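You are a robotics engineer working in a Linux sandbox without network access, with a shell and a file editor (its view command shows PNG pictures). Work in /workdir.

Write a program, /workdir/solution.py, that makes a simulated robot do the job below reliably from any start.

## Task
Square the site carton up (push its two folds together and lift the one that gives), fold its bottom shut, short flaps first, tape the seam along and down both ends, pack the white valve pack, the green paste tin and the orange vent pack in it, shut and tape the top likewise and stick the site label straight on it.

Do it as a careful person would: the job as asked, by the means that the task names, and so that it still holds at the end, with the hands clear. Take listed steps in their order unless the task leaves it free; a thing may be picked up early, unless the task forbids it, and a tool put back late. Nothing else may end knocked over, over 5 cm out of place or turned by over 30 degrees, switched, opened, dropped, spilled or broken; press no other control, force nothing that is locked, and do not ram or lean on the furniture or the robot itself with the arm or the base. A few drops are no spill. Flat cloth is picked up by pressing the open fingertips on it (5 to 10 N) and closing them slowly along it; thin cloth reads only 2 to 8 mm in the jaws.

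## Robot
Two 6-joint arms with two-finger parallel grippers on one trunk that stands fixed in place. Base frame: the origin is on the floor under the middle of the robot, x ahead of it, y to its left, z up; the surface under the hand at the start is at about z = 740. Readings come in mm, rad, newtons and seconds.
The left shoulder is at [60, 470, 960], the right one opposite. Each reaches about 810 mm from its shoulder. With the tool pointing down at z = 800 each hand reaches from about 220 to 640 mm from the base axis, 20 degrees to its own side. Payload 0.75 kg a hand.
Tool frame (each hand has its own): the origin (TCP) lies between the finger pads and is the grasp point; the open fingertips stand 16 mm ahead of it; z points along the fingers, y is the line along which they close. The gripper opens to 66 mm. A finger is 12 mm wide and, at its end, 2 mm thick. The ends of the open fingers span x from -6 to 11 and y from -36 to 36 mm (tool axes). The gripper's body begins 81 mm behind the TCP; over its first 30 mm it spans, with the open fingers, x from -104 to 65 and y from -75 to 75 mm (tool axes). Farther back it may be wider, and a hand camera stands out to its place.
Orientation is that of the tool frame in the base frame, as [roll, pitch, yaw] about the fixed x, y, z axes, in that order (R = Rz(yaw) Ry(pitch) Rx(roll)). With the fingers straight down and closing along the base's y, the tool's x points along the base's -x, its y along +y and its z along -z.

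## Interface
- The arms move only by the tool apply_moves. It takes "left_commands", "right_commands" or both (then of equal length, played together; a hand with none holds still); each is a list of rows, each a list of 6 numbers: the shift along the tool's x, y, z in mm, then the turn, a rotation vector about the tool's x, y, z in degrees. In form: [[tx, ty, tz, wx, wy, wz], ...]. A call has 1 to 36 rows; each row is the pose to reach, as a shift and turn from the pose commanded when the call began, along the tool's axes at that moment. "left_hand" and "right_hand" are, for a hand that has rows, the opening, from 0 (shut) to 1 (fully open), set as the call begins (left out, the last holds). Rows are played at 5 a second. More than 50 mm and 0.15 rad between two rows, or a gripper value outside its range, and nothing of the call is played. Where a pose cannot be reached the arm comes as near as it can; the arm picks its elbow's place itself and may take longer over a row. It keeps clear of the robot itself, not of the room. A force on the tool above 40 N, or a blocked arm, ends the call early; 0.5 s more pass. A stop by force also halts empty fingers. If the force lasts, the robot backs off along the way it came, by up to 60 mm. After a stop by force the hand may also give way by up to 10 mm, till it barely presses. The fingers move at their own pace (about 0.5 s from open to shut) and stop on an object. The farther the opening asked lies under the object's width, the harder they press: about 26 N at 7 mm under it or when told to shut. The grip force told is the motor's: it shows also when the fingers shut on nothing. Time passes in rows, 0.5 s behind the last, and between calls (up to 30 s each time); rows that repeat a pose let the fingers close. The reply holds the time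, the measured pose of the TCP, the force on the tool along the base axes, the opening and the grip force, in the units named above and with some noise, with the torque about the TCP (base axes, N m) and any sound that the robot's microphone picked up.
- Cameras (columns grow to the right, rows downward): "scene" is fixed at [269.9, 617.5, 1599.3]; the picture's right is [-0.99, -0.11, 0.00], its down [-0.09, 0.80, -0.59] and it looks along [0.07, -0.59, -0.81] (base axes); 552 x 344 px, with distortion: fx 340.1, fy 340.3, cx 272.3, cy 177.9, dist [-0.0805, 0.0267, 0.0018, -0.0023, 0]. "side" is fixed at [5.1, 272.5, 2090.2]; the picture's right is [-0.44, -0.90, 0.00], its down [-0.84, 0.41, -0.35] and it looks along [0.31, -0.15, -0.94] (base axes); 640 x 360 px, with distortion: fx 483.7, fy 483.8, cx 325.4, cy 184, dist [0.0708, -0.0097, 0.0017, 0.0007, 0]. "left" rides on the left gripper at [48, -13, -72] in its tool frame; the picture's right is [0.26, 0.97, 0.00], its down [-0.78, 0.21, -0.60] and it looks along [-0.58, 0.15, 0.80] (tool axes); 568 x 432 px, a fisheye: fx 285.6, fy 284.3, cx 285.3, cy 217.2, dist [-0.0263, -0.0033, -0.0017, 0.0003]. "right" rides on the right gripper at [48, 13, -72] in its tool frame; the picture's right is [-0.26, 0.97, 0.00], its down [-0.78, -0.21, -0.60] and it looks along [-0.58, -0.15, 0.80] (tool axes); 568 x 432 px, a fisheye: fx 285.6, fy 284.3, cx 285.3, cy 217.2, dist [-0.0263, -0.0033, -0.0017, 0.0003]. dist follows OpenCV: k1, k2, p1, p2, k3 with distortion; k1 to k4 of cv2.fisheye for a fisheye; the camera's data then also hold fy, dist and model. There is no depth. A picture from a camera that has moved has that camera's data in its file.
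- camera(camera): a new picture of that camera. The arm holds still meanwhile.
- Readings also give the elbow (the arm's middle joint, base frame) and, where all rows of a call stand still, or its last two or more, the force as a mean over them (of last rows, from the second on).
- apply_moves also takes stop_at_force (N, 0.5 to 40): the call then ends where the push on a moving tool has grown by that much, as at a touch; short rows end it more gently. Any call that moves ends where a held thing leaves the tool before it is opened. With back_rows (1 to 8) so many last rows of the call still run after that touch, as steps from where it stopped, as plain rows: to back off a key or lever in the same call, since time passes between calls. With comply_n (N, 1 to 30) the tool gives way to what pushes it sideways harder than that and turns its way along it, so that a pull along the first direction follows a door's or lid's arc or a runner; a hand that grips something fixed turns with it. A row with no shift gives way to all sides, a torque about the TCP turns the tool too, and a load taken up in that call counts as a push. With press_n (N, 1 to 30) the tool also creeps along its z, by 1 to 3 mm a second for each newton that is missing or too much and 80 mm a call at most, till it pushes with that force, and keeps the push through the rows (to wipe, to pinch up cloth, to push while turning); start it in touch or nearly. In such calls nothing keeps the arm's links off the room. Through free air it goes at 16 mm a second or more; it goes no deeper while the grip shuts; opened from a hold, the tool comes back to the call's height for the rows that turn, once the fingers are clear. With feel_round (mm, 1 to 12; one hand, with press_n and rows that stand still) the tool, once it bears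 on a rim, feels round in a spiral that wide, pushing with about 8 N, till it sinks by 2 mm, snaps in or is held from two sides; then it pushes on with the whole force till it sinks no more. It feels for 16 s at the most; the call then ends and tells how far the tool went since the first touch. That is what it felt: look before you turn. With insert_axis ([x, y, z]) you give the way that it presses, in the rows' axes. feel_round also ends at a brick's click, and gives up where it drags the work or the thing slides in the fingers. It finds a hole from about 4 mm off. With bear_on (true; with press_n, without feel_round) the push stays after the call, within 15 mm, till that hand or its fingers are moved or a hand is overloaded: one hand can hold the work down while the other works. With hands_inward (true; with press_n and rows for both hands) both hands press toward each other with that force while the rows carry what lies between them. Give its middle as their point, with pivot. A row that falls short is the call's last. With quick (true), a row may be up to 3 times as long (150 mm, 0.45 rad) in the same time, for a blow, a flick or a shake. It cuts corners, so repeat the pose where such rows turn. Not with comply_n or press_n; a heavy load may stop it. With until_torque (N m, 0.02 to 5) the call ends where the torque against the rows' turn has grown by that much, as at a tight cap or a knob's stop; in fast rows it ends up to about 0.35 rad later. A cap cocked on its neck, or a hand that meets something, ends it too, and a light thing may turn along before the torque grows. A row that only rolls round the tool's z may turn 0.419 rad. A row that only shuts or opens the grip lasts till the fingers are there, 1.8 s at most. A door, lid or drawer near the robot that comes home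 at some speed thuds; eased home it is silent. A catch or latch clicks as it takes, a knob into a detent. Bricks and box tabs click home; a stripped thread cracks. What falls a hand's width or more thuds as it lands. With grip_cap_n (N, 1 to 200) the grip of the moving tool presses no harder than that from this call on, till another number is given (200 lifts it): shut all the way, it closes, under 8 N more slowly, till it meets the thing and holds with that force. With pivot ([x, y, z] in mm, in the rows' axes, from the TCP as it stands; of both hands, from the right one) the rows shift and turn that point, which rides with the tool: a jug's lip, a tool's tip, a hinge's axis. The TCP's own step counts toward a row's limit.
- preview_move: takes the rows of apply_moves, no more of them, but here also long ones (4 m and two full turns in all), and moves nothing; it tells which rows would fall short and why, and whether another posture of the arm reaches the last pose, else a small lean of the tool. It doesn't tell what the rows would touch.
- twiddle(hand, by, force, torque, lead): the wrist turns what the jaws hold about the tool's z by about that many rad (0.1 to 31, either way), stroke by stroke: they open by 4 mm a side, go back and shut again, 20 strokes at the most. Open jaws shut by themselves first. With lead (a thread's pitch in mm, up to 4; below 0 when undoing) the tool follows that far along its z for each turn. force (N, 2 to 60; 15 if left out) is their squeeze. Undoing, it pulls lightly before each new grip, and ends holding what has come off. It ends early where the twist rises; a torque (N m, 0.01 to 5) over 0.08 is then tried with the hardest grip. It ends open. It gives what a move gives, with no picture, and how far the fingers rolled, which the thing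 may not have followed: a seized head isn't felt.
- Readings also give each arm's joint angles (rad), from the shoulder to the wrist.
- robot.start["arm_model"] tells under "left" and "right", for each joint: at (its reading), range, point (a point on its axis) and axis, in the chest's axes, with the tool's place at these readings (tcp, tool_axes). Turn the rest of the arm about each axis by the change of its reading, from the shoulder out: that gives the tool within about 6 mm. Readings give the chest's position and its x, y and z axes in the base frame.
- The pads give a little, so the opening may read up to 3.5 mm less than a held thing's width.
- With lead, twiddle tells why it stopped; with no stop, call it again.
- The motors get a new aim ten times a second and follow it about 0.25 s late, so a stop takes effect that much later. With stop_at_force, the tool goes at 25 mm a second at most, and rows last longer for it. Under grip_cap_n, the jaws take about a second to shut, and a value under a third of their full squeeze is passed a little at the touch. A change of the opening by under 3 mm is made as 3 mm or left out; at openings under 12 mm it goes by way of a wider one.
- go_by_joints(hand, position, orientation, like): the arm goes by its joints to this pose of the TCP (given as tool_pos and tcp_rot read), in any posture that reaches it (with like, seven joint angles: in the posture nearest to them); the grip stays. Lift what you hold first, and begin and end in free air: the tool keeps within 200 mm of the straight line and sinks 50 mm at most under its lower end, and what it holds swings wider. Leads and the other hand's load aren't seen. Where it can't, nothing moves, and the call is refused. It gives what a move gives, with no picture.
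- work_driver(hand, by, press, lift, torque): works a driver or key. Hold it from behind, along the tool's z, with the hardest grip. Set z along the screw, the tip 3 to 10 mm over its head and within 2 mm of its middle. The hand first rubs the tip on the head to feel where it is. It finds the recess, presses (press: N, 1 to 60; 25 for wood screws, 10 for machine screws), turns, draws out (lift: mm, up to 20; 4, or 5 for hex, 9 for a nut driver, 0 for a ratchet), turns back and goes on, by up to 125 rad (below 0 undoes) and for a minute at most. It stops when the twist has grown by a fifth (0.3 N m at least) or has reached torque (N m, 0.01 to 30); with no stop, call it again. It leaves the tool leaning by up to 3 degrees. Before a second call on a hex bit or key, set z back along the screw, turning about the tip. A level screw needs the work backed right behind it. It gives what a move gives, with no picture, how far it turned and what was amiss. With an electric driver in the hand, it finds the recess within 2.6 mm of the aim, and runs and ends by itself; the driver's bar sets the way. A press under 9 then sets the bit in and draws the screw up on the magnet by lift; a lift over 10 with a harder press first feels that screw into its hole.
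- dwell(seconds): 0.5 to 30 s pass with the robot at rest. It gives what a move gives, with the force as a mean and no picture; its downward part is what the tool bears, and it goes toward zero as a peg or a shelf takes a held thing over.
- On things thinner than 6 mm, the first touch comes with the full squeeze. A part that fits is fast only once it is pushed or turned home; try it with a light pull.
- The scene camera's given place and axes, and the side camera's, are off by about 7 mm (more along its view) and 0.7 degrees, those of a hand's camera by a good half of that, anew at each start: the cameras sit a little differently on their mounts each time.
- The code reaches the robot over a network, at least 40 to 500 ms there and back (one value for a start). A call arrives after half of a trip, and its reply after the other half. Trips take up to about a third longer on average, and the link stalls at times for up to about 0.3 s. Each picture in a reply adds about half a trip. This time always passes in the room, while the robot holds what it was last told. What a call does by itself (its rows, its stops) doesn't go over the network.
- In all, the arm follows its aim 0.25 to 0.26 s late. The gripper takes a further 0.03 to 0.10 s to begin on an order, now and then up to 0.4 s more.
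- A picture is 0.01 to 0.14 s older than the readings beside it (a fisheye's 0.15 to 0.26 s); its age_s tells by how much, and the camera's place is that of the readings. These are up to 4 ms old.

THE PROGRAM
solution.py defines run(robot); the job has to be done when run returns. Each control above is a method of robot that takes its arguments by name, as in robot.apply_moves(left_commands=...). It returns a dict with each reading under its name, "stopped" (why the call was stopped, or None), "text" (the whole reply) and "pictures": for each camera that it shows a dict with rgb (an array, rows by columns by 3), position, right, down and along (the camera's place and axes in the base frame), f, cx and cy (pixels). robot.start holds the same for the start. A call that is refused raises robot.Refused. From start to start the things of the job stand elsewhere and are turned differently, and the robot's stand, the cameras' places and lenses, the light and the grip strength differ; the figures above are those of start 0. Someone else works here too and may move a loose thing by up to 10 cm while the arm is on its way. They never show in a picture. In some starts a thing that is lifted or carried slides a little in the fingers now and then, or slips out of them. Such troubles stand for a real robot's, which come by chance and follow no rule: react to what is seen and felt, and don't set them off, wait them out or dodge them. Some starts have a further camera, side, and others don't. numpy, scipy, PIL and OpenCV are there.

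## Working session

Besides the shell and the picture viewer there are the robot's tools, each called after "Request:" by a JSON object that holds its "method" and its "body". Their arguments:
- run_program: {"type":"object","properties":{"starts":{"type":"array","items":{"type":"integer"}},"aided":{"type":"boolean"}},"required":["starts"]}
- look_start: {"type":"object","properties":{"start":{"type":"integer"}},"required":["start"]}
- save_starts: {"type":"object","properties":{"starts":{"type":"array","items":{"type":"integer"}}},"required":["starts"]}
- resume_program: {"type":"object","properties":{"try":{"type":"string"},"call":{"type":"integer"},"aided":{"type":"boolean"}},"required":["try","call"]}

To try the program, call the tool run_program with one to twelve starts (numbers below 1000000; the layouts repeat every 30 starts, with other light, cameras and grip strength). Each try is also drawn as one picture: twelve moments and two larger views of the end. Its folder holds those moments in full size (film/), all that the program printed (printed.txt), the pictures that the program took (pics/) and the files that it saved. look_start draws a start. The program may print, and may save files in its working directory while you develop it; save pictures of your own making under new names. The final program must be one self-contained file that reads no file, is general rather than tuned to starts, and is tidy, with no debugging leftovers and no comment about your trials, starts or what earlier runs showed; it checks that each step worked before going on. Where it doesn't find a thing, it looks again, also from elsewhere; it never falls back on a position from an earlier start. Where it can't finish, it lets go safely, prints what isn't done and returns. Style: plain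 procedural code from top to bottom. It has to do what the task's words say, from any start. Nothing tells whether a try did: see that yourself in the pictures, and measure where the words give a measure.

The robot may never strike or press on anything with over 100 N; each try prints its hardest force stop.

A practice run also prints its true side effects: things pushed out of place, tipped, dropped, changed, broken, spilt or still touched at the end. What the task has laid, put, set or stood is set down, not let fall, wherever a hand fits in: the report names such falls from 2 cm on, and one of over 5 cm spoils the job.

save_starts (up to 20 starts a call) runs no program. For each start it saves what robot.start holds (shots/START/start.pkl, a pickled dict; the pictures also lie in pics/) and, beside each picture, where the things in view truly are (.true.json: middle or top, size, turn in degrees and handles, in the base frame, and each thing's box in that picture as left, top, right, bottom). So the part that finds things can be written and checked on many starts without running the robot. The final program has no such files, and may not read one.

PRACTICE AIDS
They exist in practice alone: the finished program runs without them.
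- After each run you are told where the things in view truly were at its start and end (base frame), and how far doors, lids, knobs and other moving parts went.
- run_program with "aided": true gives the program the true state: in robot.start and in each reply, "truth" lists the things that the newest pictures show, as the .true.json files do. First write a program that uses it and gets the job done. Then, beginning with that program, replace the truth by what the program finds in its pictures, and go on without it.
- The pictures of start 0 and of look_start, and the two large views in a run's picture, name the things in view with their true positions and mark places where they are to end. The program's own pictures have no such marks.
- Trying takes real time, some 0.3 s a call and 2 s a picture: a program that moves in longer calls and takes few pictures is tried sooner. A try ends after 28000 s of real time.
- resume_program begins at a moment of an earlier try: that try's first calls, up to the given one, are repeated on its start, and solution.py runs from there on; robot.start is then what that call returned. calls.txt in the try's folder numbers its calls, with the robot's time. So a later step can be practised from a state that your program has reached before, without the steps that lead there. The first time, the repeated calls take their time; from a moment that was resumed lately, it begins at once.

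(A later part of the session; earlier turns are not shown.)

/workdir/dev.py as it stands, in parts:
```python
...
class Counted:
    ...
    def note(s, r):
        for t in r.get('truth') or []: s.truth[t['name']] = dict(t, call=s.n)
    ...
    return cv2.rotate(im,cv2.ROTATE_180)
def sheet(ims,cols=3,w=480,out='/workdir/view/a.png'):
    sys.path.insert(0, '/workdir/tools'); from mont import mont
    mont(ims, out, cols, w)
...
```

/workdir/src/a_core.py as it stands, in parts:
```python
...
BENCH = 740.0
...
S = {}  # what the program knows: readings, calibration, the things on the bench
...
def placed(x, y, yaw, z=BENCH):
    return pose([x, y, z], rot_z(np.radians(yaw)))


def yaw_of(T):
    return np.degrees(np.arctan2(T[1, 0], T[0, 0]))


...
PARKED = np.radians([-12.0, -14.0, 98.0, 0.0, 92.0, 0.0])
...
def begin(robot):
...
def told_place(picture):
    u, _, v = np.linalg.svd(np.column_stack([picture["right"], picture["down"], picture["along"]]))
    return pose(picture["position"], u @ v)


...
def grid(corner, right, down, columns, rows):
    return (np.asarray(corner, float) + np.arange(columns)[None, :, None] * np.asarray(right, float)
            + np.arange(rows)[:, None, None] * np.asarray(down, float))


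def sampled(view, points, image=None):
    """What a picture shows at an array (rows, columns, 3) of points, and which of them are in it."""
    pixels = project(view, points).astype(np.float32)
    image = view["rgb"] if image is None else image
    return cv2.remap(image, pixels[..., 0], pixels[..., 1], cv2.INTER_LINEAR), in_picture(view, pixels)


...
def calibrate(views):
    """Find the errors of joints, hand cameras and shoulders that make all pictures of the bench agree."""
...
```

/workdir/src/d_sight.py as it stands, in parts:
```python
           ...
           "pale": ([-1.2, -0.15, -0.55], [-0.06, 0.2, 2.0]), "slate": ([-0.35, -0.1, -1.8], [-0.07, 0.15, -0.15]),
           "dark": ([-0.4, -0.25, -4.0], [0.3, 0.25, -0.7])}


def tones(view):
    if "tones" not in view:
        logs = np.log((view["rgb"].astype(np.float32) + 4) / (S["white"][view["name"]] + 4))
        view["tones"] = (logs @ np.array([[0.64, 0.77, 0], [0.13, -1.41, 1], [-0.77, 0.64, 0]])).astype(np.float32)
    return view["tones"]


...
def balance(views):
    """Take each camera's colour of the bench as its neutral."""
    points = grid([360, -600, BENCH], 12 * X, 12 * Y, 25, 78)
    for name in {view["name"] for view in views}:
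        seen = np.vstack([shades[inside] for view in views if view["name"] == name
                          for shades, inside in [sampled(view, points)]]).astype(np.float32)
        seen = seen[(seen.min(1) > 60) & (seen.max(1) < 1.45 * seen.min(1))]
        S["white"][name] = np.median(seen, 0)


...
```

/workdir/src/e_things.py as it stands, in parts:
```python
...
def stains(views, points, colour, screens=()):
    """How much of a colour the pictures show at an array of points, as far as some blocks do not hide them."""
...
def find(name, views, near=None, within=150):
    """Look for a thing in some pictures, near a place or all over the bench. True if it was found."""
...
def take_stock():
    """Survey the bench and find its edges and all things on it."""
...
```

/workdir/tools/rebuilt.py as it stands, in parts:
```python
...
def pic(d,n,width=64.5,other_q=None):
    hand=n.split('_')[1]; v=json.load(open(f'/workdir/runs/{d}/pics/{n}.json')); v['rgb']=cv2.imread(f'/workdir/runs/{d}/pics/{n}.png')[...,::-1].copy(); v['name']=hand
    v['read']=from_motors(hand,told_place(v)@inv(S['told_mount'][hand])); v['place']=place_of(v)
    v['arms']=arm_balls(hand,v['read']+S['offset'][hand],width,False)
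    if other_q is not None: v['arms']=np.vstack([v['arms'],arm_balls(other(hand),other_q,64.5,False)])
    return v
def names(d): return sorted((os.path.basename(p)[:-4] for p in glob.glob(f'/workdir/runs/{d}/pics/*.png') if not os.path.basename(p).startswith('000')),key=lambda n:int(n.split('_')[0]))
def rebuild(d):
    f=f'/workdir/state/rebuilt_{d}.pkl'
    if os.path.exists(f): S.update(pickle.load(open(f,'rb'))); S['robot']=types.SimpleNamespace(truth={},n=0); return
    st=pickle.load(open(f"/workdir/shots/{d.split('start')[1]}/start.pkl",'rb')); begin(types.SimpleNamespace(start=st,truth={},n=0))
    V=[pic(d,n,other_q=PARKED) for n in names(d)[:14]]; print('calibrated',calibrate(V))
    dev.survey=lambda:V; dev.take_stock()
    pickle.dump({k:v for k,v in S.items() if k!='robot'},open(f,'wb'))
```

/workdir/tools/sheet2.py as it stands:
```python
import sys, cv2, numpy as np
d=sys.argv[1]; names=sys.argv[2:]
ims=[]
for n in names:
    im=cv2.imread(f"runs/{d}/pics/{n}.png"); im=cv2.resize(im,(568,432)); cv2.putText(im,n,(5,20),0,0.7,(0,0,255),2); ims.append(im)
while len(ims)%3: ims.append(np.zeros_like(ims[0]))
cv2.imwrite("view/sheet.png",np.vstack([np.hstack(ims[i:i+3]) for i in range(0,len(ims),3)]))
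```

```bash
cd /workdir && cat > /tmp/t18.py <<'EOF'
import sys; sys.path.insert(0,'/workdir/tools')
from rebuilt import *
np.set_printoptions(precision=2)
d='120_start600017'
st=pickle.load(open(f"/workdir/shots/{d.split('start')[1]}/start.pkl",'rb')); begin(types.SimpleNamespace(start=st,truth={},n=0))
N=names(d)
sets=[[pic(d,n,other_q=PARKED) for n in N[:14]]]
k=[0]
def sv():
    V=[pic(d,n,other_q=PARKED) for n in N[14*k[0]:14*k[0]+14]]; k[0]+=1
    print('calibrated',calibrate(V)); return V
dev.survey=sv
f0=dev.fit; s0=dev.spot
def fit2(*a,**kw):
    r=f0(*a,**kw); print('   fit',a[4],np.round(a[1]),r[0].round(),round(r[1],2)); return r
def spot2(*a,**kw):
    r=s0(*a,**kw); print(' spot',[(round(s,2),np.round(p)) for s,p in r]); return r
dev.fit=fit2; dev.spot=spot2
dev.take_stock()
pickle.dump({k:v for k,v in S.items() if k!='robot'},open(f'/workdir/state/rebuilt_{d}.pkl','wb'))
for n,T in S['at'].items(): print(n,T[:2,3],yaw_of(T))
EOF
python3 /tmp/t18.py 2>&1 | tail -100; cat shots/600017/pics/*scene*.true.json | head -c 2500; grep -n "def survey" -A28 src/*.py
```

```text
calibrated True
 spot [(np.float64(0.34), array([ 466., -192.,  -88.])), (np.float64(0.26), array([ 466., -160.,  -88.])), (np.float64(0.25), array([ 466., -232.,  -92.])), (np.float64(0.24), array([ 434., -188.,  -96.])), (np.float64(0.23), array([ 466., -128.,  -88.]))]
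   fit ['flat carton'] [ 466. -192.  -88.] [ 467. -199.  -90.] 0.16
   fit ['flat carton'] [ 466. -160.  -88.] [ 467. -154.  -90.] 0.08
   fit ['flat carton'] [ 466. -232.  -92.] [ 468. -234.  -90.] 0.0
   fit ['flat carton'] [ 434. -188.  -96.] [ 426. -198.  -91.] 0.06
   fit ['flat carton'] [ 466. -128.  -88.] [ 467. -129.  -90.] 0.08
 spot [(np.float64(0.6), array([582., 104.,   0.])), (np.float64(0.38), array([614., 104.,   0.])), (np.float64(0.26), array([814., -52.,  60.])), (np.float64(0.24), array([598., 132., -72.])), (np.float64(0.24), array([598.,  76.,  72.]))]
   fit ['feeder'] [582. 104.   0.] [580. 104.  -0.] 0.93
   fit ['feeder'] [614. 104.   0.] [615. 105.  -1.] 0.46
   fit ['feeder'] [814. -52.  60.] [815. -57.  52.] 0.14
   fit ['feeder'] [598. 132. -72.] [602. 129. -77.] 0.14
   fit ['feeder'] [598.  76.  72.] [618.  77.  90.] 0.49
 spot [(np.float64(0.59), array([ 470., -524.,   12.])), (np.float64(0.2), array([ 310., -592., -168.])), (np.float64(0.19), array([ 442., -536.,    6.])), (np.float64(0.18), array([ 610., -552.,  -36.])), (np.float64(0.17), array([ 502., -516.,   12.]))]
   fit ['tape gun'] [ 470. -524.   12.] [ 473. -525.   10.] 0.65
   fit ['tape gun'] [ 310. -592. -168.] [ 305. -593. -169.] 0.66
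   fit ['tape gun'] [ 442. -536.    6.] [ 444. -534.    8.] 0.16
   fit ['tape gun'] [ 610. -552.  -36.] [ 609. -560.  -34.] 0.04
   fit ['tape gun'] [ 502. -516.   12.] [ 473. -525.   10.] 0.63
 spot [(np.float64(0.42), array([ 758., -240.,    0.])), (np.float64(0.36), array([ 758., -136.,    0.])), (np.float64(0.35), array([ 758., -208.,    0.])), (np.float64(0.35), array([ 758., -104.,    0.])), (np.float64(0.35), array([ 762., -272.,    0.]))]
   fit ['leaflet'] [ 758. -240.    0.] [ 756. -237.    0.] 0.65
   fit ['leaflet'] [ 758. -136.    0.] [ 755. -152.    0.] 0.44
   fit ['leaflet'] [ 758. -208.    0.] [ 756. -237.    0.] 0.66
   fit ['leaflet'] [ 758. -104.    0.] [760. -78.  -1.] 0.54
   fit ['leaflet'] [ 762. -272.    0.] [ 756. -237.    0.] 0.65
 spot [(np.float64(0.55), array([ 310., -256.,  -90.])), (np.float64(0.55), array([378.,  68., -40.])), (np.float64(0.54), array([ 310., -224.,  -90.])), (np.float64(0.54), array([ 310., -288.,  -90.])), (np.float64(0.53), array([ 310., -192.,  -90.]))]
   fit ['valve pack'] [ 310. -256.  -90.] [ 312. -254.  -85.] 0.11
   fit ['valve pack'] [378.  68. -40.] [379.  66. -40.] 0.67
   fit ['valve pack'] [ 310. -224.  -90.] [ 310. -223.  -83.] 0.11
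   fit ['valve pack'] [ 310. -288.  -90.] [ 315. -291.  -89.] 0.15
   fit ['valve pack'] [ 310. -192.  -90.] [ 311. -191.  -84.] 0.1
 spot [(np.float64(0.71), array([418., 256.,   0.])), (np.float64(0.22), array([422., 288.,   0.])), (np.float64(0.2), array([430., 228.,   0.])), (np.float64(0.11), array([450., 252.,   0.])), (np.float64(0.09), array([394., 276.,   0.]))]
   fit ['paste tin'] [418. 256.   0.] [420. 258.   0.] 0.82
   fit ['paste tin'] [422. 288.   0.] [426. 273.  -0.] 0.15
   fit ['paste tin'] [430. 228.   0.] [430. 243.   0.] 0.09
   fit ['paste tin'] [450. 252.   0.] [442. 246.   0.] 0.05
   fit ['paste tin'] [394. 276.   0.] [402. 274.   0.] 0.1
 spot [(np.float64(0.36), array([482.,  60., -80.])), (np.float64(0.15), array([478.,  28.,  70.])), (np.float64(0.14), array([ 522., -428.,   40.])), (np.float64(0.13), array([514.,  60., -90.])), (np.float64(0.12), array([478.,  92., -80.]))]
   fit ['vent pack'] [482.  60. -80.] [486.  55. -88.] 0.67
   fit ['vent pack'] [478.  28.  70.] [482.  25.  71.] 0.05
   fit ['vent pack'] [ 522. -428.   40.] [ 525. -422.   39.] 0.02
   fit ['vent pack'] [514.  60. -90.] [527.  54. -89.] 0.21
   fit ['vent pack'] [478.  92. -80.] [484.  87. -83.] 0.13
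calibrated True
 spot [(np.float64(0.71), array([ 466., -192.,  -88.])), (np.float64(0.54), array([ 466., -224.,  -88.])), (np.float64(0.52), array([ 466., -160.,  -88.])), (np.float64(0.46), array([ 438., -204.,  -80.])), (np.float64(0.46), array([ 462., -128.,  -88.]))]
   fit ['flat carton'] [ 466. -192.  -88.] [ 468. -199.  -90.] 0.32
   fit ['flat carton'] [ 466. -224.  -88.] [ 468. -216.  -90.] 0.17
   fit ['flat carton'] [ 466. -160.  -88.] [ 467. -160.  -90.] 0.25
   fit ['flat carton'] [ 438. -204.  -80.] [ 447. -202.  -81.] 0.09
   fit ['flat carton'] [ 462. -128.  -88.] [ 467. -126.  -90.] 0.24
 spot [(np.float64(0.6), array([582., 104.,   0.])), (np.float64(0.37), array([614., 104.,   0.])), (np.float64(0.26), array([538., 104.,   0.])), (np.float64(0.24), array([598., 132., -72.])), (np.float64(0.23), array([598.,  76.,  72.]))]
   fit ['feeder'] [582. 104.   0.] [580. 105.  -0.] 0.95
   fit ['feeder'] [614. 104.   0.] [615. 105.  -0.] 0.47
   fit ['feeder'] [538. 104.   0.] [552. 105.  -0.] 0.4
   fit ['feeder'] [598. 132. -72.] [601. 129. -77.] 0.11
   fit ['feeder'] [598.  76.  72.] [618.  77.  90.] 0.54
 spot [(np.float64(0.59), array([ 470., -524.,   12.])), (np.float64(0.2), array([ 302., -596., -168.])), (np.float64(0.19), array([ 442., -536.,    6.])), (np.float64(0.16), array([ 570., -584.,  -60.])), (np.float64(0.16), array([ 498., -536.,    0.]))]
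   fit ['tape gun'] [ 470. -524.   12.] [ 473. -526.   10.] 0.65
   fit ['tape gun'] [ 302. -596. -168.] [ 305. -593. -170.] 0.65
   fit ['tape gun'] [ 442. -536.    6.] [ 455. -532.    8.] 0.2
   fit ['tape gun'] [ 570. -584.  -60.] [ 573. -582.  -56.] 0.02
   fit ['tape gun'] [ 498. -536.    0.] [ 473. -526.   10.] 0.64
 spot [(np.float64(0.38), array([ 762., -224.,    0.])), (np.float64(0.35), array([ 762., -140.,    0.])), (np.float64(0.35), array([ 762., -256.,    0.])), (np.float64(0.34), array([ 762., -108.,    0.])), (np.float64(0.34), array([ 762., -192.,    0.]))]
   fit ['leaflet'] [ 762. -224.    0.] [ 757. -237.    0.] 0.73
   fit ['leaflet'] [ 762. -140.    0.] [ 757. -153.   -0.] 0.57
   fit ['leaflet'] [ 762. -256.    0.] [ 757. -237.    0.] 0.73
   fit ['leaflet'] [ 762. -108.    0.] [756. -78.   0.] 0.5
   fit ['leaflet'] [ 762. -192.    0.] [ 757. -237.    0.] 0.73
 spot [(np.float64(0.57), array([378.,  68., -40.])), (np.float64(0.56), array([ 310., -256.,  -90.])), (np.float64(0.55), array([ 310., -204.,  -90.])), (np.float64(0.53), array([ 310., -288.,  -90.])), (np.float64(0.53), array([ 310., -168.,  -90.]))]
   fit ['valve pack'] [378.  68. -40.] [379.  66. -40.] 0.7
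   fit ['valve pack'] [ 310. -256.  -90.] [ 320. -254.  -92.] 0.11
   fit ['valve pack'] [ 310. -204.  -90.] [ 311. -199.  -85.] 0.06
   fit ['valve pack'] [ 310. -288.  -90.] [ 318. -292.  -92.] 0.08
   fit ['valve pack'] [ 310. -168.  -90.] [ 308. -162.  -90.] 0.15
 spot [(np.float64(0.73), array([418., 256.,   0.])), (np.float64(0.23), array([418., 288.,   0.])), (np.float64(0.19), array([430., 228.,   0.])), (np.float64(0.11), array([450., 252.,   0.])), (np.float64(0.08), array([390., 268.,   0.]))]
   fit ['paste tin'] [418. 256.   0.] [420. 259.   0.] 0.81
   fit ['paste tin'] [418. 288.   0.] [413. 276.  -0.] 0.14
   fit ['paste tin'] [430. 228.   0.] [428. 248.  -0.] 0.14
   fit ['paste tin'] [450. 252.   0.] [442. 253.   0.] 0.05
   fit ['paste tin'] [390. 268.   0.] [403. 274.   0.] 0.11
 spot [(np.float64(0.36), array([482.,  60., -80.])), (np.float64(0.14), array([482.,  28.,  80.])), (np.float64(0.12), array([514.,  60., -90.])), (np.float64(0.12), array([478.,  92., -80.])), (np.float64(0.11), array([ 514., -424.,  -70.]))]
   fit ['vent pack'] [482.  60. -80.] [487.  55. -88.] 0.7
   fit ['vent pack'] [482.  28.  80.] [486.  32.  86.] 0.16
   fit ['vent pack'] [514.  60. -90.] [527.  54. -89.] 0.22
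   fit ['vent pack'] [478.  92. -80.] [485.  88. -84.] 0.11
   fit ['vent pack'] [ 514. -424.  -70.] [ 515. -421.  -73.] 0.03
feeder [580.43 104.86] -0.1352744264660147
tape gun [ 473.29 -525.75] 10.173862127803028
leaflet [ 756.54 -237.05] 0.09095256318924787
valve pack [378.71  66.19] -39.983211246429725
paste tin [419.72 258.59] 1.7322850173602097e-06
vent pack [486.63  55.16] -88.10657484510514
flat carton [ 467.55 -198.98] -89.90618854557036
{"time_s": 0.0, "things": [{"name": "site carton", "centre": [465.0, -125.0, 742.0], "size": [220.0, 101.0, 4.0], "yaw": -90.0, "tilt": 0, "foot_top_z": [740.0, 743.0]}, {"name": "white valve pack", "centre": [378.0, 62.0, 759.0], "size": [95.0, 48.0, 38.0], "yaw": 140.0, "tilt": 0, "foot_top_z": [740.0, 778.0], "box": [175, 128, 221, 161]}, {"name": "site carton inside", "top": [420.0, -125.0, 818.0], "size": [208.0, 138.0], "yaw": -90.0}, {"name": "green paste tin", "centre": [420.0, 254.0, 758.0], "size": [53.0, 53.0, 36.0], "yaw": -157.0, "tilt": 0, "foot_top_z": [740.0, 776.0], "box": [191, 87, 212, 109]}, {"name": "orange vent pack", "centre": [485.0, 51.0, 756.0], "size": [60.0, 42.0, 32.0], "yaw": 91.0, "tilt": 0, "foot_top_z": [740.0, 772.0], "box": [231, 126, 254, 154]}, {"name": "site label", "centre": [580.0, 100.0, 815.0], "size": [76.0, 114.0, 0.0], "yaw": -90.0, "tilt": 0, "foot_top_z": [814.0, 816.0], "box": [248, 89, 301, 115]}, {"name": "site carton left bottom flap", "centre": [380.0, -90.0, 748.0], "handles": [[350.0, -114.0, 749.0]], "moves": "turns", "axis": [0.0, -1.0, 0.03], "pivot": [418.0, -90.0, 748.0], "now": 0.0, "shut_open": [90.0, 0.0], "box": [190, 167, 237, 220]}, {"name": "site carton front bottom flap", "centre": [376.0, -125.0, 742.0], "handles": [[346.0, -89.0, 742.0]], "moves": "turns", "axis":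 [0.0, 1.0, 0.0], "pivot": [414.0, -125.0, 742.0], "now": 0.0, "shut_open": [90.0, 0.0], "box": [188, 174, 235, 241]}, {"name": "site carton left wall", "centre": [465.0, -90.0, 748.0], "moves": "turns", "axis": [-1.0, 0.0, 0.0], "pivot": [465.0, -165.0, 749.0], "now": 2.0, "shut_open": [90.0, 0.0], "box": [222, 157, 280, 211]}, {"name": "site carton back bottom flap", "centre": [376.0, -275.0, 751.0], "handles": [[346.0, -311.0, 751.0]], "moves": "turns", "axis": [0.0, -1.0, 0.0], "pivot": [414.0, -275.0, 751.0], "now": 0.0, "shut_open": [90.0, 0.0], "box": [199, 213, 264, 315]}, {"name": "site carton right bottom flap", "centre": [380.0, -310.0, 744.0], "handles": [[350.0, -286.0, 744.0]], "moves": "turns", "axis": [0.0, 1.0, -0.03], "pivot": [418.0, -310.0, 744.0], "now": -0.0, "shut_open": [90.0, 0.0], "box": [225, 303, 264, 315]}, {"name": "site carton back wall", "centre": [465.0, -275.0, 751.0], "moves": "turns", "axis": [-1.0, 0.0, 0.0], "pivot": [465.0, -385.0, 749.0], "now": 178.0, "shut_open": [90.0, 0.0], "box": [235, 201, 320, 304]}, {"name": "site carton left top flap", "centre": [550.0, -90.0, 748.0], "handles": [[src/a_core.py:544:def survey():
src/a_core.py-545-    """Look the bench over with both hand cameras and calibrate the arms on what they saw."""
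src/a_core.py-546-    views = []
src/a_core.py-547-    swing({hand: PARKED for hand in SIDE})
src/a_core.py-548-    for extra in (0.0, 0.12):
src/a_core.py-549-        for hand in SIDE:
src/a_core.py-550-            for q in SURVEY:
src/a_core.py-551-                swing({hand: q - [extra, 0, extra / 2, 0, 0, 2 * extra]})
src/a_core.py-552-                views.append(look(hand))
src/a_core.py-553-            swing({hand: PARKED})
src/a_core.py-554-        if calibrate(views):
src/a_core.py-555-            return views
src/a_core.py-556-    raise Trouble("the arms could not be calibrated on the bench")
```

```bash
cd /workdir && python3 tools/sheet2.py 120_start600017 005_left 017_left 034_right 038_right 045_right 052_right 604_left 607_right 611_right 2>&1 | tail -3; ls -la view/sheet.png; python3 /tmp/t17.py 2>&1 | tail -30
```

```text
-rw-r--r-- 1 agent agent 3236824 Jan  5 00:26 view/sheet.png
[378.71  66.19] 295.5
592_left True [336.41 199.29] -90.0 (95, 48, 38) -> [336.21 199.3  -90.29] share 0.92 [0.45 0.88 0.88] 36 [0.66 0.67 0.7  0.72 0.73 0.63 0.72 0.69 0.64 0.68 0.69 0.69 0.68 0.68 0.35 0.37 0.66 0.62 0.65 0.64 0.67 0.65 0.47 0.65 0.66 0.66 0.71 0.66 0.67 0.65 0.41 0.65 0.39 0.35 0.52 0.62]
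611_right True [334.49 121.26] 89.5 (95, 48, 38) -> [332.35 122.03  89.45] share 0.03 [2.26 3.1  2.75] 32 [0.03 0.07 0.03 0.04 0.03 0.04 0.04 0.04 0.06 0.06 0.04 0.04 0.05 0.05 0.05 0.05 0.04 0.04 0.06 0.08 0.07 0.11 0.07 0.05 0.04 0.03 0.13 0.03 0.03 0.07 0.22 0.26]
tones top [-0.16  0.05 -0.47] [-0.12  0.04  0.1 ] bench [-0.07 -0.01 -0.05]
634_right False [334.49 121.26] 89.5 (95, 48, 38) -> [333.22 122.77  89.54] share 0.04 [3.26 2.32 2.86] 20 [0.04 0.06 0.12 0.12 0.12 0.08 0.1  0.06 0.05 0.04 0.07 0.07 0.04 0.06 0.06 0.21 0.19 0.22 0.24 0.26]
657_right True [368.13  33.39] -88.3 (95, 48, 38) -> [367.09  33.7  -88.55] share 0.17 [0.69 1.68 1.31] 33 [0.34 0.38 0.39 0.37 0.28 0.27 0.24 0.24 0.26 0.27 0.23 0.25 0.28 0.19 0.25 0.21 0.23 0.22 0.21 0.21 0.22 0.22 0.22 0.22 0.22 0.21 0.21 0.2  0.19 0.83 0.82 0.65 0.72]
679_right True [368.13  33.28] -88.3 (95, 48, 38) -> [367.24  33.71 -88.5 ] share 0.15 [0.69 2.47 1.3 ] 32 [0.39 0.32 0.37 0.39 0.26 0.27 0.25 0.26 0.25 0.27 0.22 0.24 0.28 0.21 0.24 0.22 0.23 0.22 0.2  0.22 0.22 0.22 0.22 0.22 0.22 0.22 0.21 0.2  0.19 0.81 0.33 0.67]
702_right True [368.05  33.5 ] -88.3 (95, 48, 38) -> [367.36  33.89 -88.43] share 0.21 [0.68 2.36 1.32] 32 [0.37 0.34 0.38 0.38 0.34 0.32 0.25 0.25 0.24 0.26 0.24 0.25 0.27 0.19 0.22 0.21 0.22 0.23 0.21 0.22 0.22 0.22 0.22 0.23 0.22 0.22 0.21 0.22 0.2  0.82 0.22 0.45]
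725_right True [367.89  33.43] -88.4 (95, 48, 38) -> [367.05  33.79 -88.42] share 0.20 [0.68 1.6  1.31] 33 [0.43 0.39 0.37 0.39 0.32 0.3  0.27 0.25 0.26 0.26 0.25 0.25 0.27 0.19 0.25 0.22 0.22 0.21 0.21 0.22 0.22 0.22 0.22 0.23 0.22 0.22 0.21 0.2  0.22 0.82 0.82 0.33 0.45]
```

View /workdir/view/sheet.png

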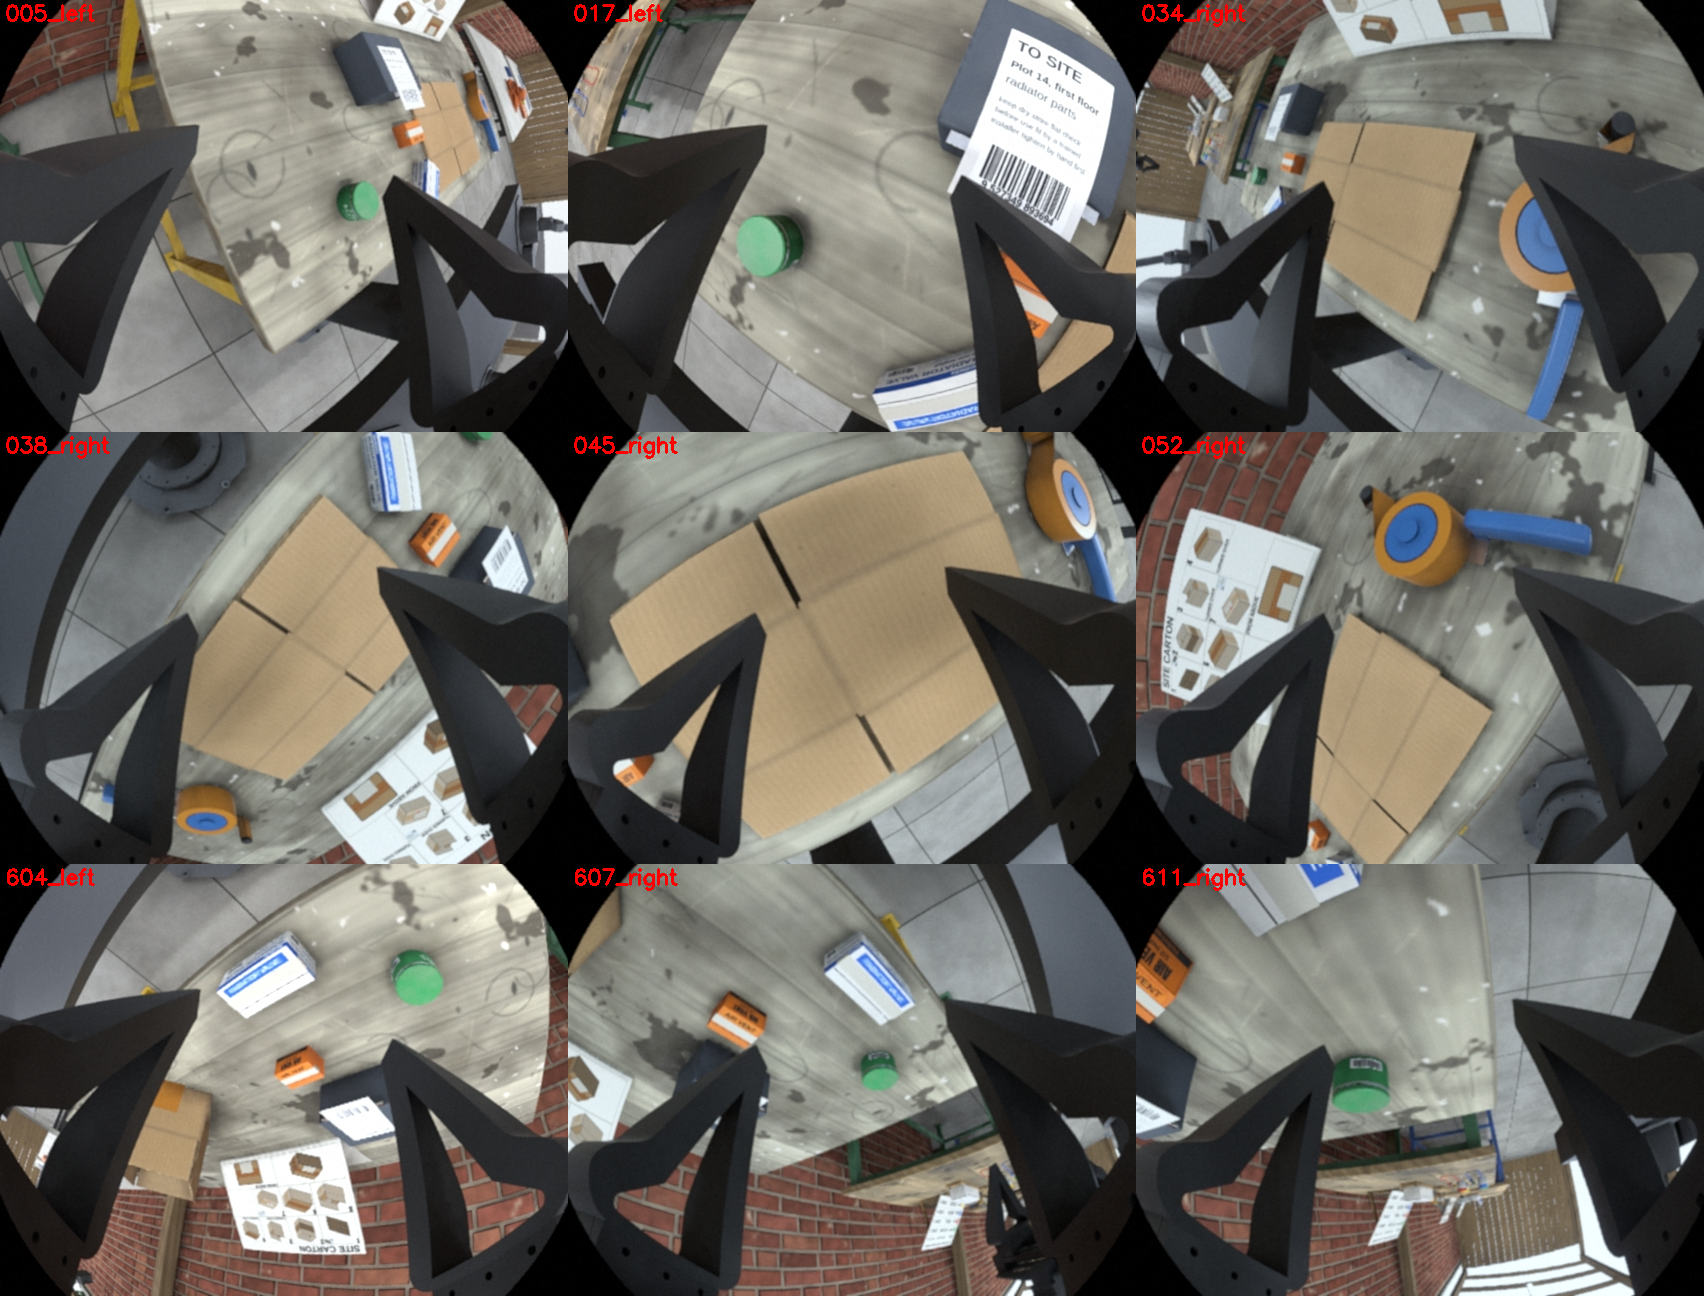

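```bash
cd /workdir && cat > /tmp/t19.py <<'EOF'
import sys; sys.path.insert(0,'/workdir/tools')
from rebuilt import *
np.set_printoptions(precision=2)
d='120_start600017'; rebuild(d); N=names(d); name='valve pack'
print(S['white'])
def T_(n,pts):
    v=pic(d,n); t=cv2.blur(tones(v),(7,7))
    for lab,(x,y) in pts.items(): print(n,lab,v['rgb'][y,x],t[y,x])
T_('045_right',{'card':(300,150),'card2':(150,140),'bench':(200,40)})
T_('038_right',{'card':(300,150),'bench':(280,50),'bench2':(140,330)})
T_('034_right',{'card':(280,200),'bench':(360,200),'bench2':(250,80)})
T_('005_left',{'card':(445,130),'bench':(280,100)})
T_('604_left',{'pack':(275,120),'bench':(350,130),'b2':(220,180),'b3':(500,150)})
T_('607_right',{'pack':(300,125),'bench':(330,160),'b2':(200,80),'b3':(270,220)})
f0=dev.fit; s0=dev.spot
def fit2(*a,**kw):
    r=f0(*a,**kw); print('   fit',a[4],np.round(a[1]),r[0].round(),round(r[1],2)); return r
def spot2(*a,**kw):
    r=s0(*a,**kw); print(' spot',[(round(float(s),2),np.round(p)) for s,p in r]); return r
dev.fit=fit2; dev.spot=spot2
note(name,placed(367,29,92))
dev.find(name,[pic(d,'604_left'),pic(d,'607_right')],S['at'][name],150)
S['mishaps']=1
dev.find(name,[pic(d,'627_left'),pic(d,'630_right')],S['at'][name],150)
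pts=grid([200,-150,BENCH+38],2*X,2*Y,200,200)
ims=[stains([pic(d,n)],pts,'pale') for n in('604_left','607_right','627_left','630_right')]
cv2.imwrite('view/a.png',cv2.resize(np.hstack(ims)*255,None,fx=2,fy=2))
EOF
python3 /tmp/t19.py; python3 tools/sheet2.py 120_start600017 627_left 630_right 634_right 650_left 653_right 657_right
```

```text
{'right': array([152., 148., 129.], dtype=float32), 'left': array([160., 158., 145.], dtype=float32)}
045_right card [164 145 114] [ 0.14  0.01 -0.02]
045_right card2 [168 147 115] [0.14 0.01 0.01]
045_right bench [171 177 166] [-0.09  0.    0.17]
038_right card [180 160 126] [0.14 0.01 0.07]
038_right bench [176 182 171] [-0.09  0.    0.19]
038_right bench2 [42 44 47] [-0.21  0.06 -1.16]
034_right card [168 148 116] [0.14 0.01 0.  ]
034_right bench [125 127 122] [-0.11  0.03 -0.07]
034_right bench2 [145 148 140] [-0.09  0.01  0.  ]
005_left card [198 169 133] [0.21 0.01 0.06]
005_left bench [149 147 135] [ 0.    0.01 -0.08]
604_left pack [254 255 252] [-0.07  0.04  0.47]
604_left bench [166 162 150] [0.   0.   0.04]
604_left b2 [174 170 157] [-0.    0.01  0.08]
604_left b3 [176 175 161] [-0.    0.    0.14]
607_right pack [215 224 223] [-0.14  0.03  0.41]
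607_right bench [149 152 144] [-0.09  0.01  0.02]
607_right b2 [135 139 129] [-0.08  0.01 -0.07]
607_right b3 [149 153 142] [-0.08  0.    0.02]
 spot [(0.45, array([325., 131., -90.])), (0.42, array([313.,  19., -90.])), (0.37, array([325.,  -9., -60.]))]
   fit ['valve pack'] [325. 131. -90.] [334. 121. -90.] 0.63
   fit ['valve pack'] [313.  19. -90.] [315.  26. -90.] 0.07
   fit ['valve pack'] [325.  -9. -60.] [328.  -7. -61.] 0.0
 spot [(0.47, array([336.,  11.,   0.])), (0.4, array([312.,  31., -90.])), (0.33, array([312.,  -9., -90.]))]
   fit ['valve pack'] [336.  11.   0.] [345.  10.   1.] 0.24
   fit ['valve pack'] [312.  31. -90.] [318.  31. -91.] 0.17
   fit ['valve pack'] [312.  -9. -90.] [318.  -4. -91.] 0.14
 spot [(0.48, array([336.,   7.,   0.])), (0.4, array([308.,  23., -80.])), (0.35, array([312., -13., -70.]))]
   fit ['valve pack'] [336.   7.   0.] [339.   6.  -1.] 0.15
   fit ['valve pack'] [308.  23. -80.] [314.  27. -82.] 0.08
   fit ['valve pack'] [312. -13. -70.] [321. -11. -71.] 0.04[ WARN:0@0.637] global loadsave.cpp:1063 imwrite_ Unsupported depth image for selected encoder is fallbacked to CV_8U.
```

View /workdir/view/sheet.png

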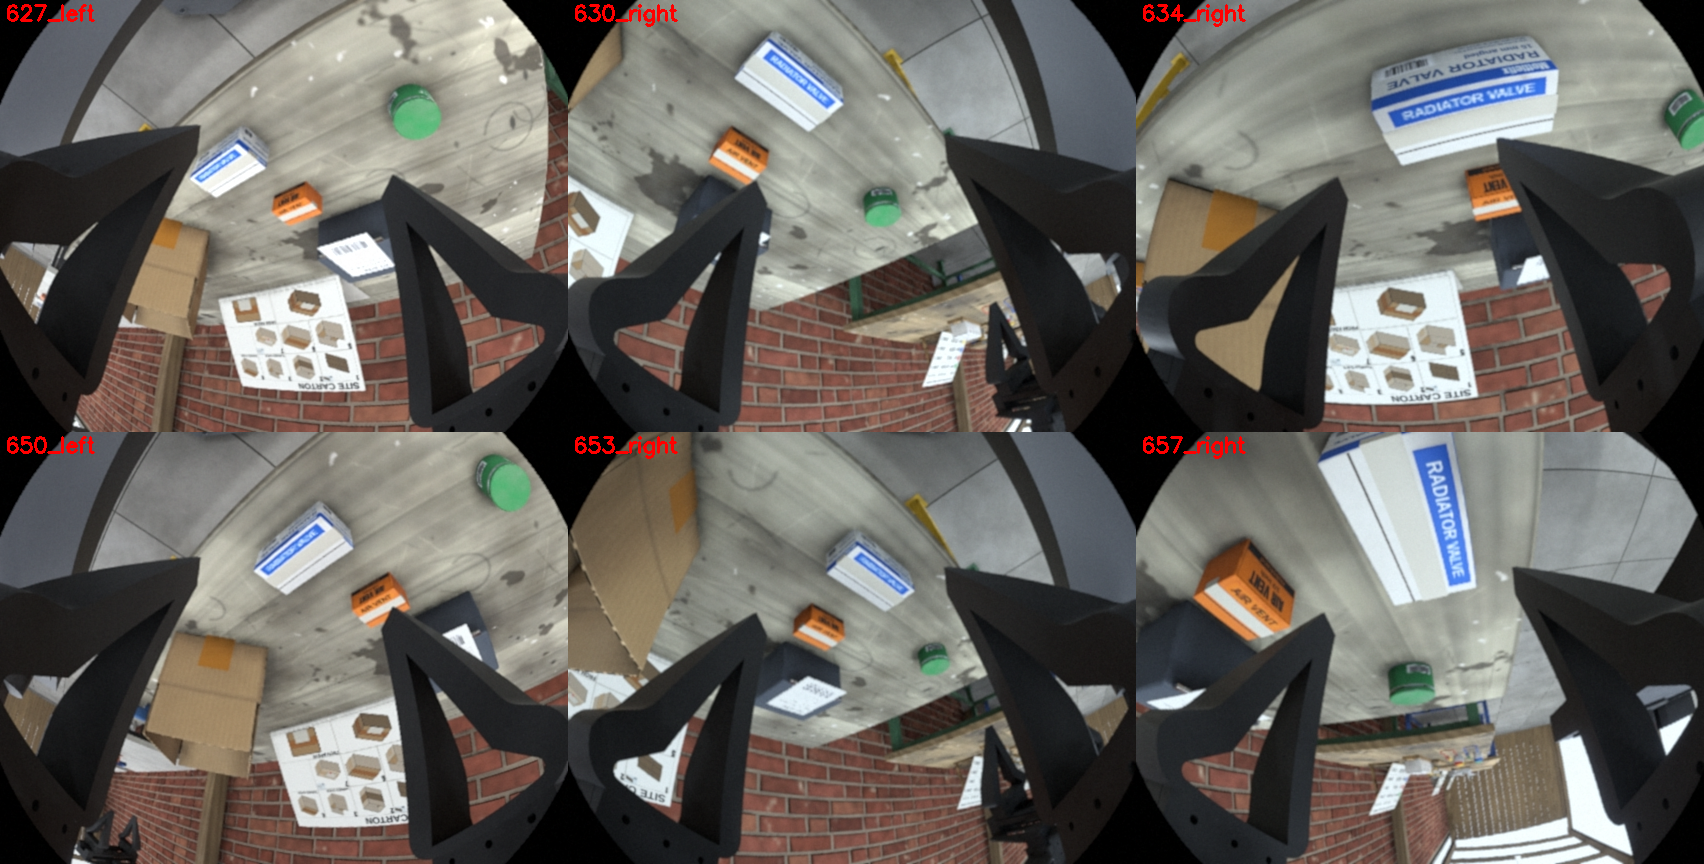

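View /workdir/view/a.png

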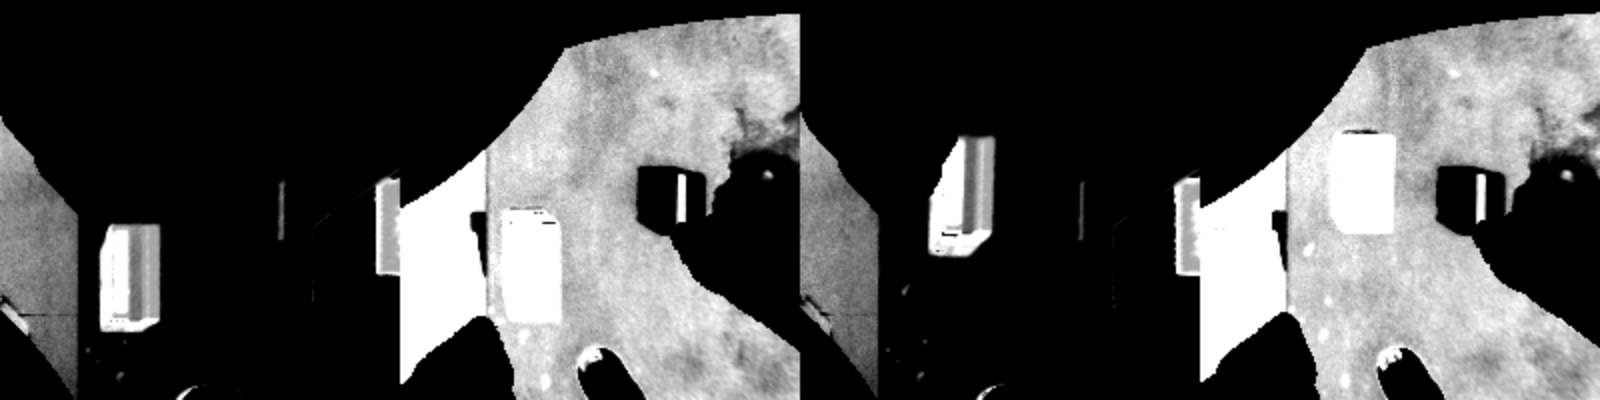

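```bash
cd /workdir && cat > /tmp/t20.py <<'EOF'
import sys; sys.path.insert(0,'/workdir/tools')
from rebuilt import *
import re
np.set_printoptions(precision=2)
dirs={}
for d in sorted(os.listdir('runs')):
    m=re.match(r'(\d+)_start(\d+)$',d)
    if m and int(m[1])>=60 and os.path.isdir(f'runs/{d}/pics') and len(names(d))>40: dirs[int(m[2])]=d
print(len(dirs))
out={}
points = grid([360, -600, BENCH], 12 * X, 12 * Y, 25, 78)
for s,d in dirs.items():
    N=names(d)[:14]
    if [n.split('_')[1] for n in N]!=['left']*7+['right']*7: continue
    for hand in('left','right'):
        rows=[]
        for n in N:
            if not n.endswith(hand): continue
            v=json.load(open(f'runs/{d}/pics/{n}.json')); v['rgb']=cv2.imread(f'runs/{d}/pics/{n}.png')[...,::-1].copy(); v['name']=hand; v['place']=told_place(v)
            sh,ins=sampled(v,points); rows.append(np.c_[sh[ins],points[ins][:,:2]])
        out[s,hand]=np.vstack(rows).astype(np.float32)
pickle.dump((dirs,out),open('/tmp/bal.pkl','wb')); print(len(out))
EOF
time python3 /tmp/t20.py; grep -n "balance\|\"white\"\]" src/*.py
```

```text
36
72
src/d_sight.py:15:        logs = np.log((view["rgb"].astype(np.float32) + 4) / (S["white"][view["name"]] + 4))
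src/d_sight.py:25:def balance(views):
src/d_sight.py:32:        S["white"][name] = np.median(seen, 0)
src/e_things.py:146:        balance(views)
real	0m6.078s
user	0m5.018s
sys	0m0.347s
```

```bash
cd /workdir && ls runs | wc -l; ls runs | sed 's/_start.*//' | sort -n | uniq -c | tail -40 | tr '\n' ';'; for t in 100 110 115 116 117 118; do d=$(ls -d runs/${t}_* 2>/dev/null| head -1); echo $d $(ls $d/pics 2>/dev/null | wc -l); done; ls state | wc -l; ls state | head -30; ls data | head; df -h /workdir | tail -1
```

```text
326
      1 078;      1 079;      8 080;     12 081;      1 082;      1 083;      1 084;      1 085;      5 086;      5 087;      5 088;     12 091;      6 092;     12 093;      4 094;      1 095;     12 096;     12 097;     12 098;      6 099;      3 100;      1 101;      1 102;      1 103;      1 104;      1 105;      1 106;      1 107;      1 108;      1 109;      1 110;      1 111;     12 112;     12 113;      2 115;      1 116;      1 117;     12 118;     12 119;     12 120;runs/100_start117 0
runs/110_start91 0
runs/115_start117 8
runs/116_start130 2
runs/117_start130 0
runs/118_start142 260
887
cal0.pkl
cal1.pkl
cal10.pkl
cal1004.pkl
cal1005.pkl
cal1006.pkl
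cal1007.pkl
cal1008.pkl
cal1011.pkl
cal1014.pkl
cal1019.pkl
cal1020.pkl
cal1022.pkl
cal1027.pkl
cal11.pkl
cal12.pkl
cal13.pkl
cal14.pkl
cal15.pkl
cal16.pkl
cal17.pkl
cal18.pkl
cal19.pkl
cal2.pkl
cal20.pkl
cal21.pkl
cal22.pkl
cal23.pkl
cal24.pkl
cal25.pkl
finds_096_start62.pkl
finds_096_start63.pkl
finds_096_start65.pkl
finds_096_start66.pkl
finds_096_start68.pkl
finds_096_start72.pkl
finds_096_start76.pkl
finds_096_start77.pkl
finds_096_start82.pkl
finds_100_start117.pkl
/dev/vda        252G   16G   66G  20% /
```

```bash
cd /workdir && cat > /tmp/t21.py <<'EOF'
import pickle,numpy as np,cv2
np.set_printoptions(precision=2,suppress=True)
dirs,out=pickle.load(open('/tmp/bal.pkl','rb'))
M=np.array([[0.64, 0.77, 0], [0.13, -1.41, 1], [-0.77, 0.64, 0]])
tiles=[]
for (s,hand),r in out.items():
    seen=r[:,:3]; a=seen[(seen.min(1) > 60) & (seen.max(1) < 1.45 * seen.min(1))]; w=np.median(a,0)
    b=seen[seen.min(1)>60]
    t=np.log((b+4)/(w+4))@M
    h,_=np.histogram(t[:,0],np.linspace(-0.3,0.5,81)); im=np.full((80,170,3),255,np.uint8)
    for i,c in enumerate(h): cv2.rectangle(im,(2*i,79),(2*i+1,79-int(70*c/h.max())),(0,0,0),-1)
    cv2.line(im,(60,0),(60,79),(0,0,255),1); cv2.line(im,(84,0),(84,79),(0,200,0),1)
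    cv2.putText(im,f'{s}{hand[0]}',(90,12),0,0.45,(255,0,0),1); tiles.append(im)
while len(tiles)%8: tiles.append(tiles[0]*0)
cv2.imwrite('view/a.png',np.vstack([np.hstack(tiles[i:i+8]) for i in range(0,len(tiles),8)]))
EOF
python3 /tmp/t21.py
```

```text
(no output)
```

View /workdir/view/a.png

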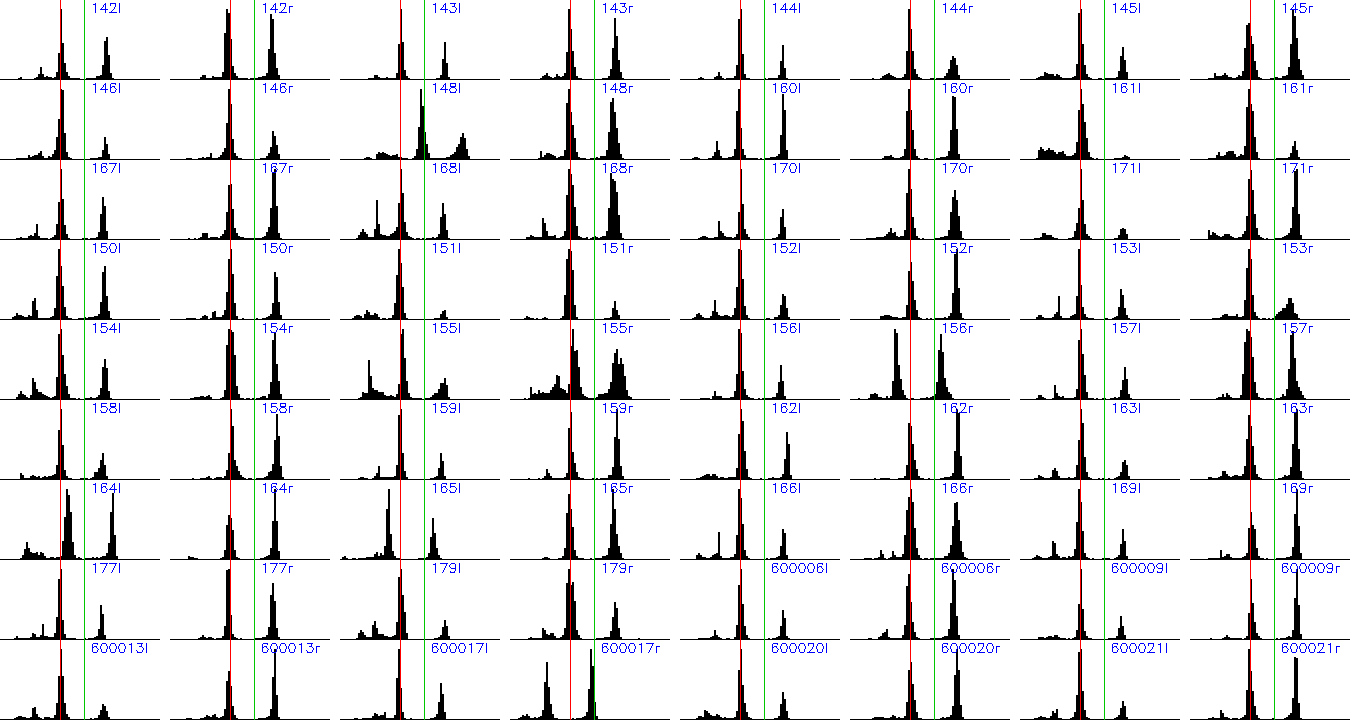

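```bash
cd /workdir && python3 - <<'EOF'
p='src/d_sight.py'; s=open(p).read()
s=s.replace('''           "dark": ([-0.4, -0.25, -4.0], [0.3, 0.25, -0.7])}
''','''           "dark": ([-0.4, -0.25, -4.0], [0.3, 0.25, -0.7])}
TO_TONES = np.array([[0.64, 0.77, 0], [0.13, -1.41, 1], [-0.77, 0.64, 0]])
''')
s=s.replace('''(logs @ np.array([[0.64, 0.77, 0], [0.13, -1.41, 1], [-0.77, 0.64, 0]])).astype''','''(logs @ TO_TONES).astype''')
s=s.replace('''    """Take each camera's colour of the bench as its neutral."""
    points''','''    """Take each camera's colour of the bench as its neutral. Two warmths prevail: the bench's and, above it, the card's."""
    def about(level):
        return np.abs(warmth - level) < 0.04

    points''')
s=s.replace('''        seen = seen[(seen.min(1) > 60) & (seen.max(1) < 1.45 * seen.min(1))]
        S["white"][name] = np.median(seen, 0)
''','''        seen = seen[seen.min(1) > 60]
        warmth = np.log(seen + 4) @ TO_TONES[:, 0]
        bench = max(np.arange(-0.5, 0.6, 0.01), key=lambda level: about(level).sum() + 0.6 * about(level + 0.22).sum())
        S["white"][name] = np.median(seen[about(bench)], 0)
''')
open(p,'w').write(s)
EOF
cat > /tmp/t22.py <<'EOF'
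import pickle,numpy as np,cv2
np.set_printoptions(precision=2,suppress=True)
dirs,out=pickle.load(open('/tmp/bal.pkl','rb'))
M=np.array([[0.64, 0.77, 0], [0.13, -1.41, 1], [-0.77, 0.64, 0]])
rows=[]
for (s,hand),r in out.items():
    seen=r[:,:3]; a=seen[(seen.min(1) > 60) & (seen.max(1) < 1.45 * seen.min(1))]; w=np.median(a,0)
    seen=seen[seen.min(1)>60]; warmth=np.log(seen+4)@M[:,0]; about=lambda l: np.abs(warmth-l)<0.04
    f=lambda l: about(l).sum()+0.6*about(l+0.22).sum(); L=np.arange(-0.5,0.6,0.01)
    b=max(L,key=f); second=max(f(l) for l in L if abs(l-b)>0.1)/f(b)
    w2=np.median(seen[about(b)],0); t=np.log((seen+4)/(w2+4))@M
    dd=np.log((w2+4)/(w+4))@M
    rows.append([b,second,*np.median(t[about(b)],0)[:2],*np.median(t[about(b+0.22)],0),*dd])
    if abs(dd[0])>0.02 or second>0.7: print(s,hand,np.array(rows[-1]))
rows=np.array(rows); print(rows.min(0)); print(rows.mean(0)); print(rows.max(0))
EOF
python3 /tmp/t22.py; awk 'length>125' src/*.py
```

```text
148 left [ 0.28  0.61 -0.   -0.    0.2  -0.01  0.1   0.11 -0.02 -0.14]
161 left [ 0.21  0.78  0.    0.01  0.22  0.01  0.05  0.01 -0.01 -0.02]
155 left [ 0.16  0.78 -0.    0.    0.2  -0.    0.13  0.02 -0.   -0.04]
155 right [ 0.22  0.63 -0.01  0.01  0.21 -0.    0.17  0.03 -0.01 -0.07]
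156 right [ 0.06  0.63  0.   -0.    0.23 -0.    0.01 -0.07  0.03 -0.02]
164 left [ 0.27  0.6  -0.01  0.01  0.21  0.    0.14  0.05 -0.01 -0.19]
165 left [ 0.03  0.47 -0.   -0.    0.22  0.    0.1  -0.06  0.05 -0.05]
600017 right [ 0.03  0.68 -0.    0.01  0.22  0.01  0.14 -0.11  0.03 -0.1 ]
[ 0.03  0.46 -0.01 -0.01  0.2  -0.01  0.01 -0.11 -0.02 -0.19]
[ 0.14  0.58 -0.    0.    0.22  0.    0.11  0.    0.   -0.01]
[0.28 0.78 0.01 0.01 0.24 0.01 0.22 0.11 0.05 0.05]
```

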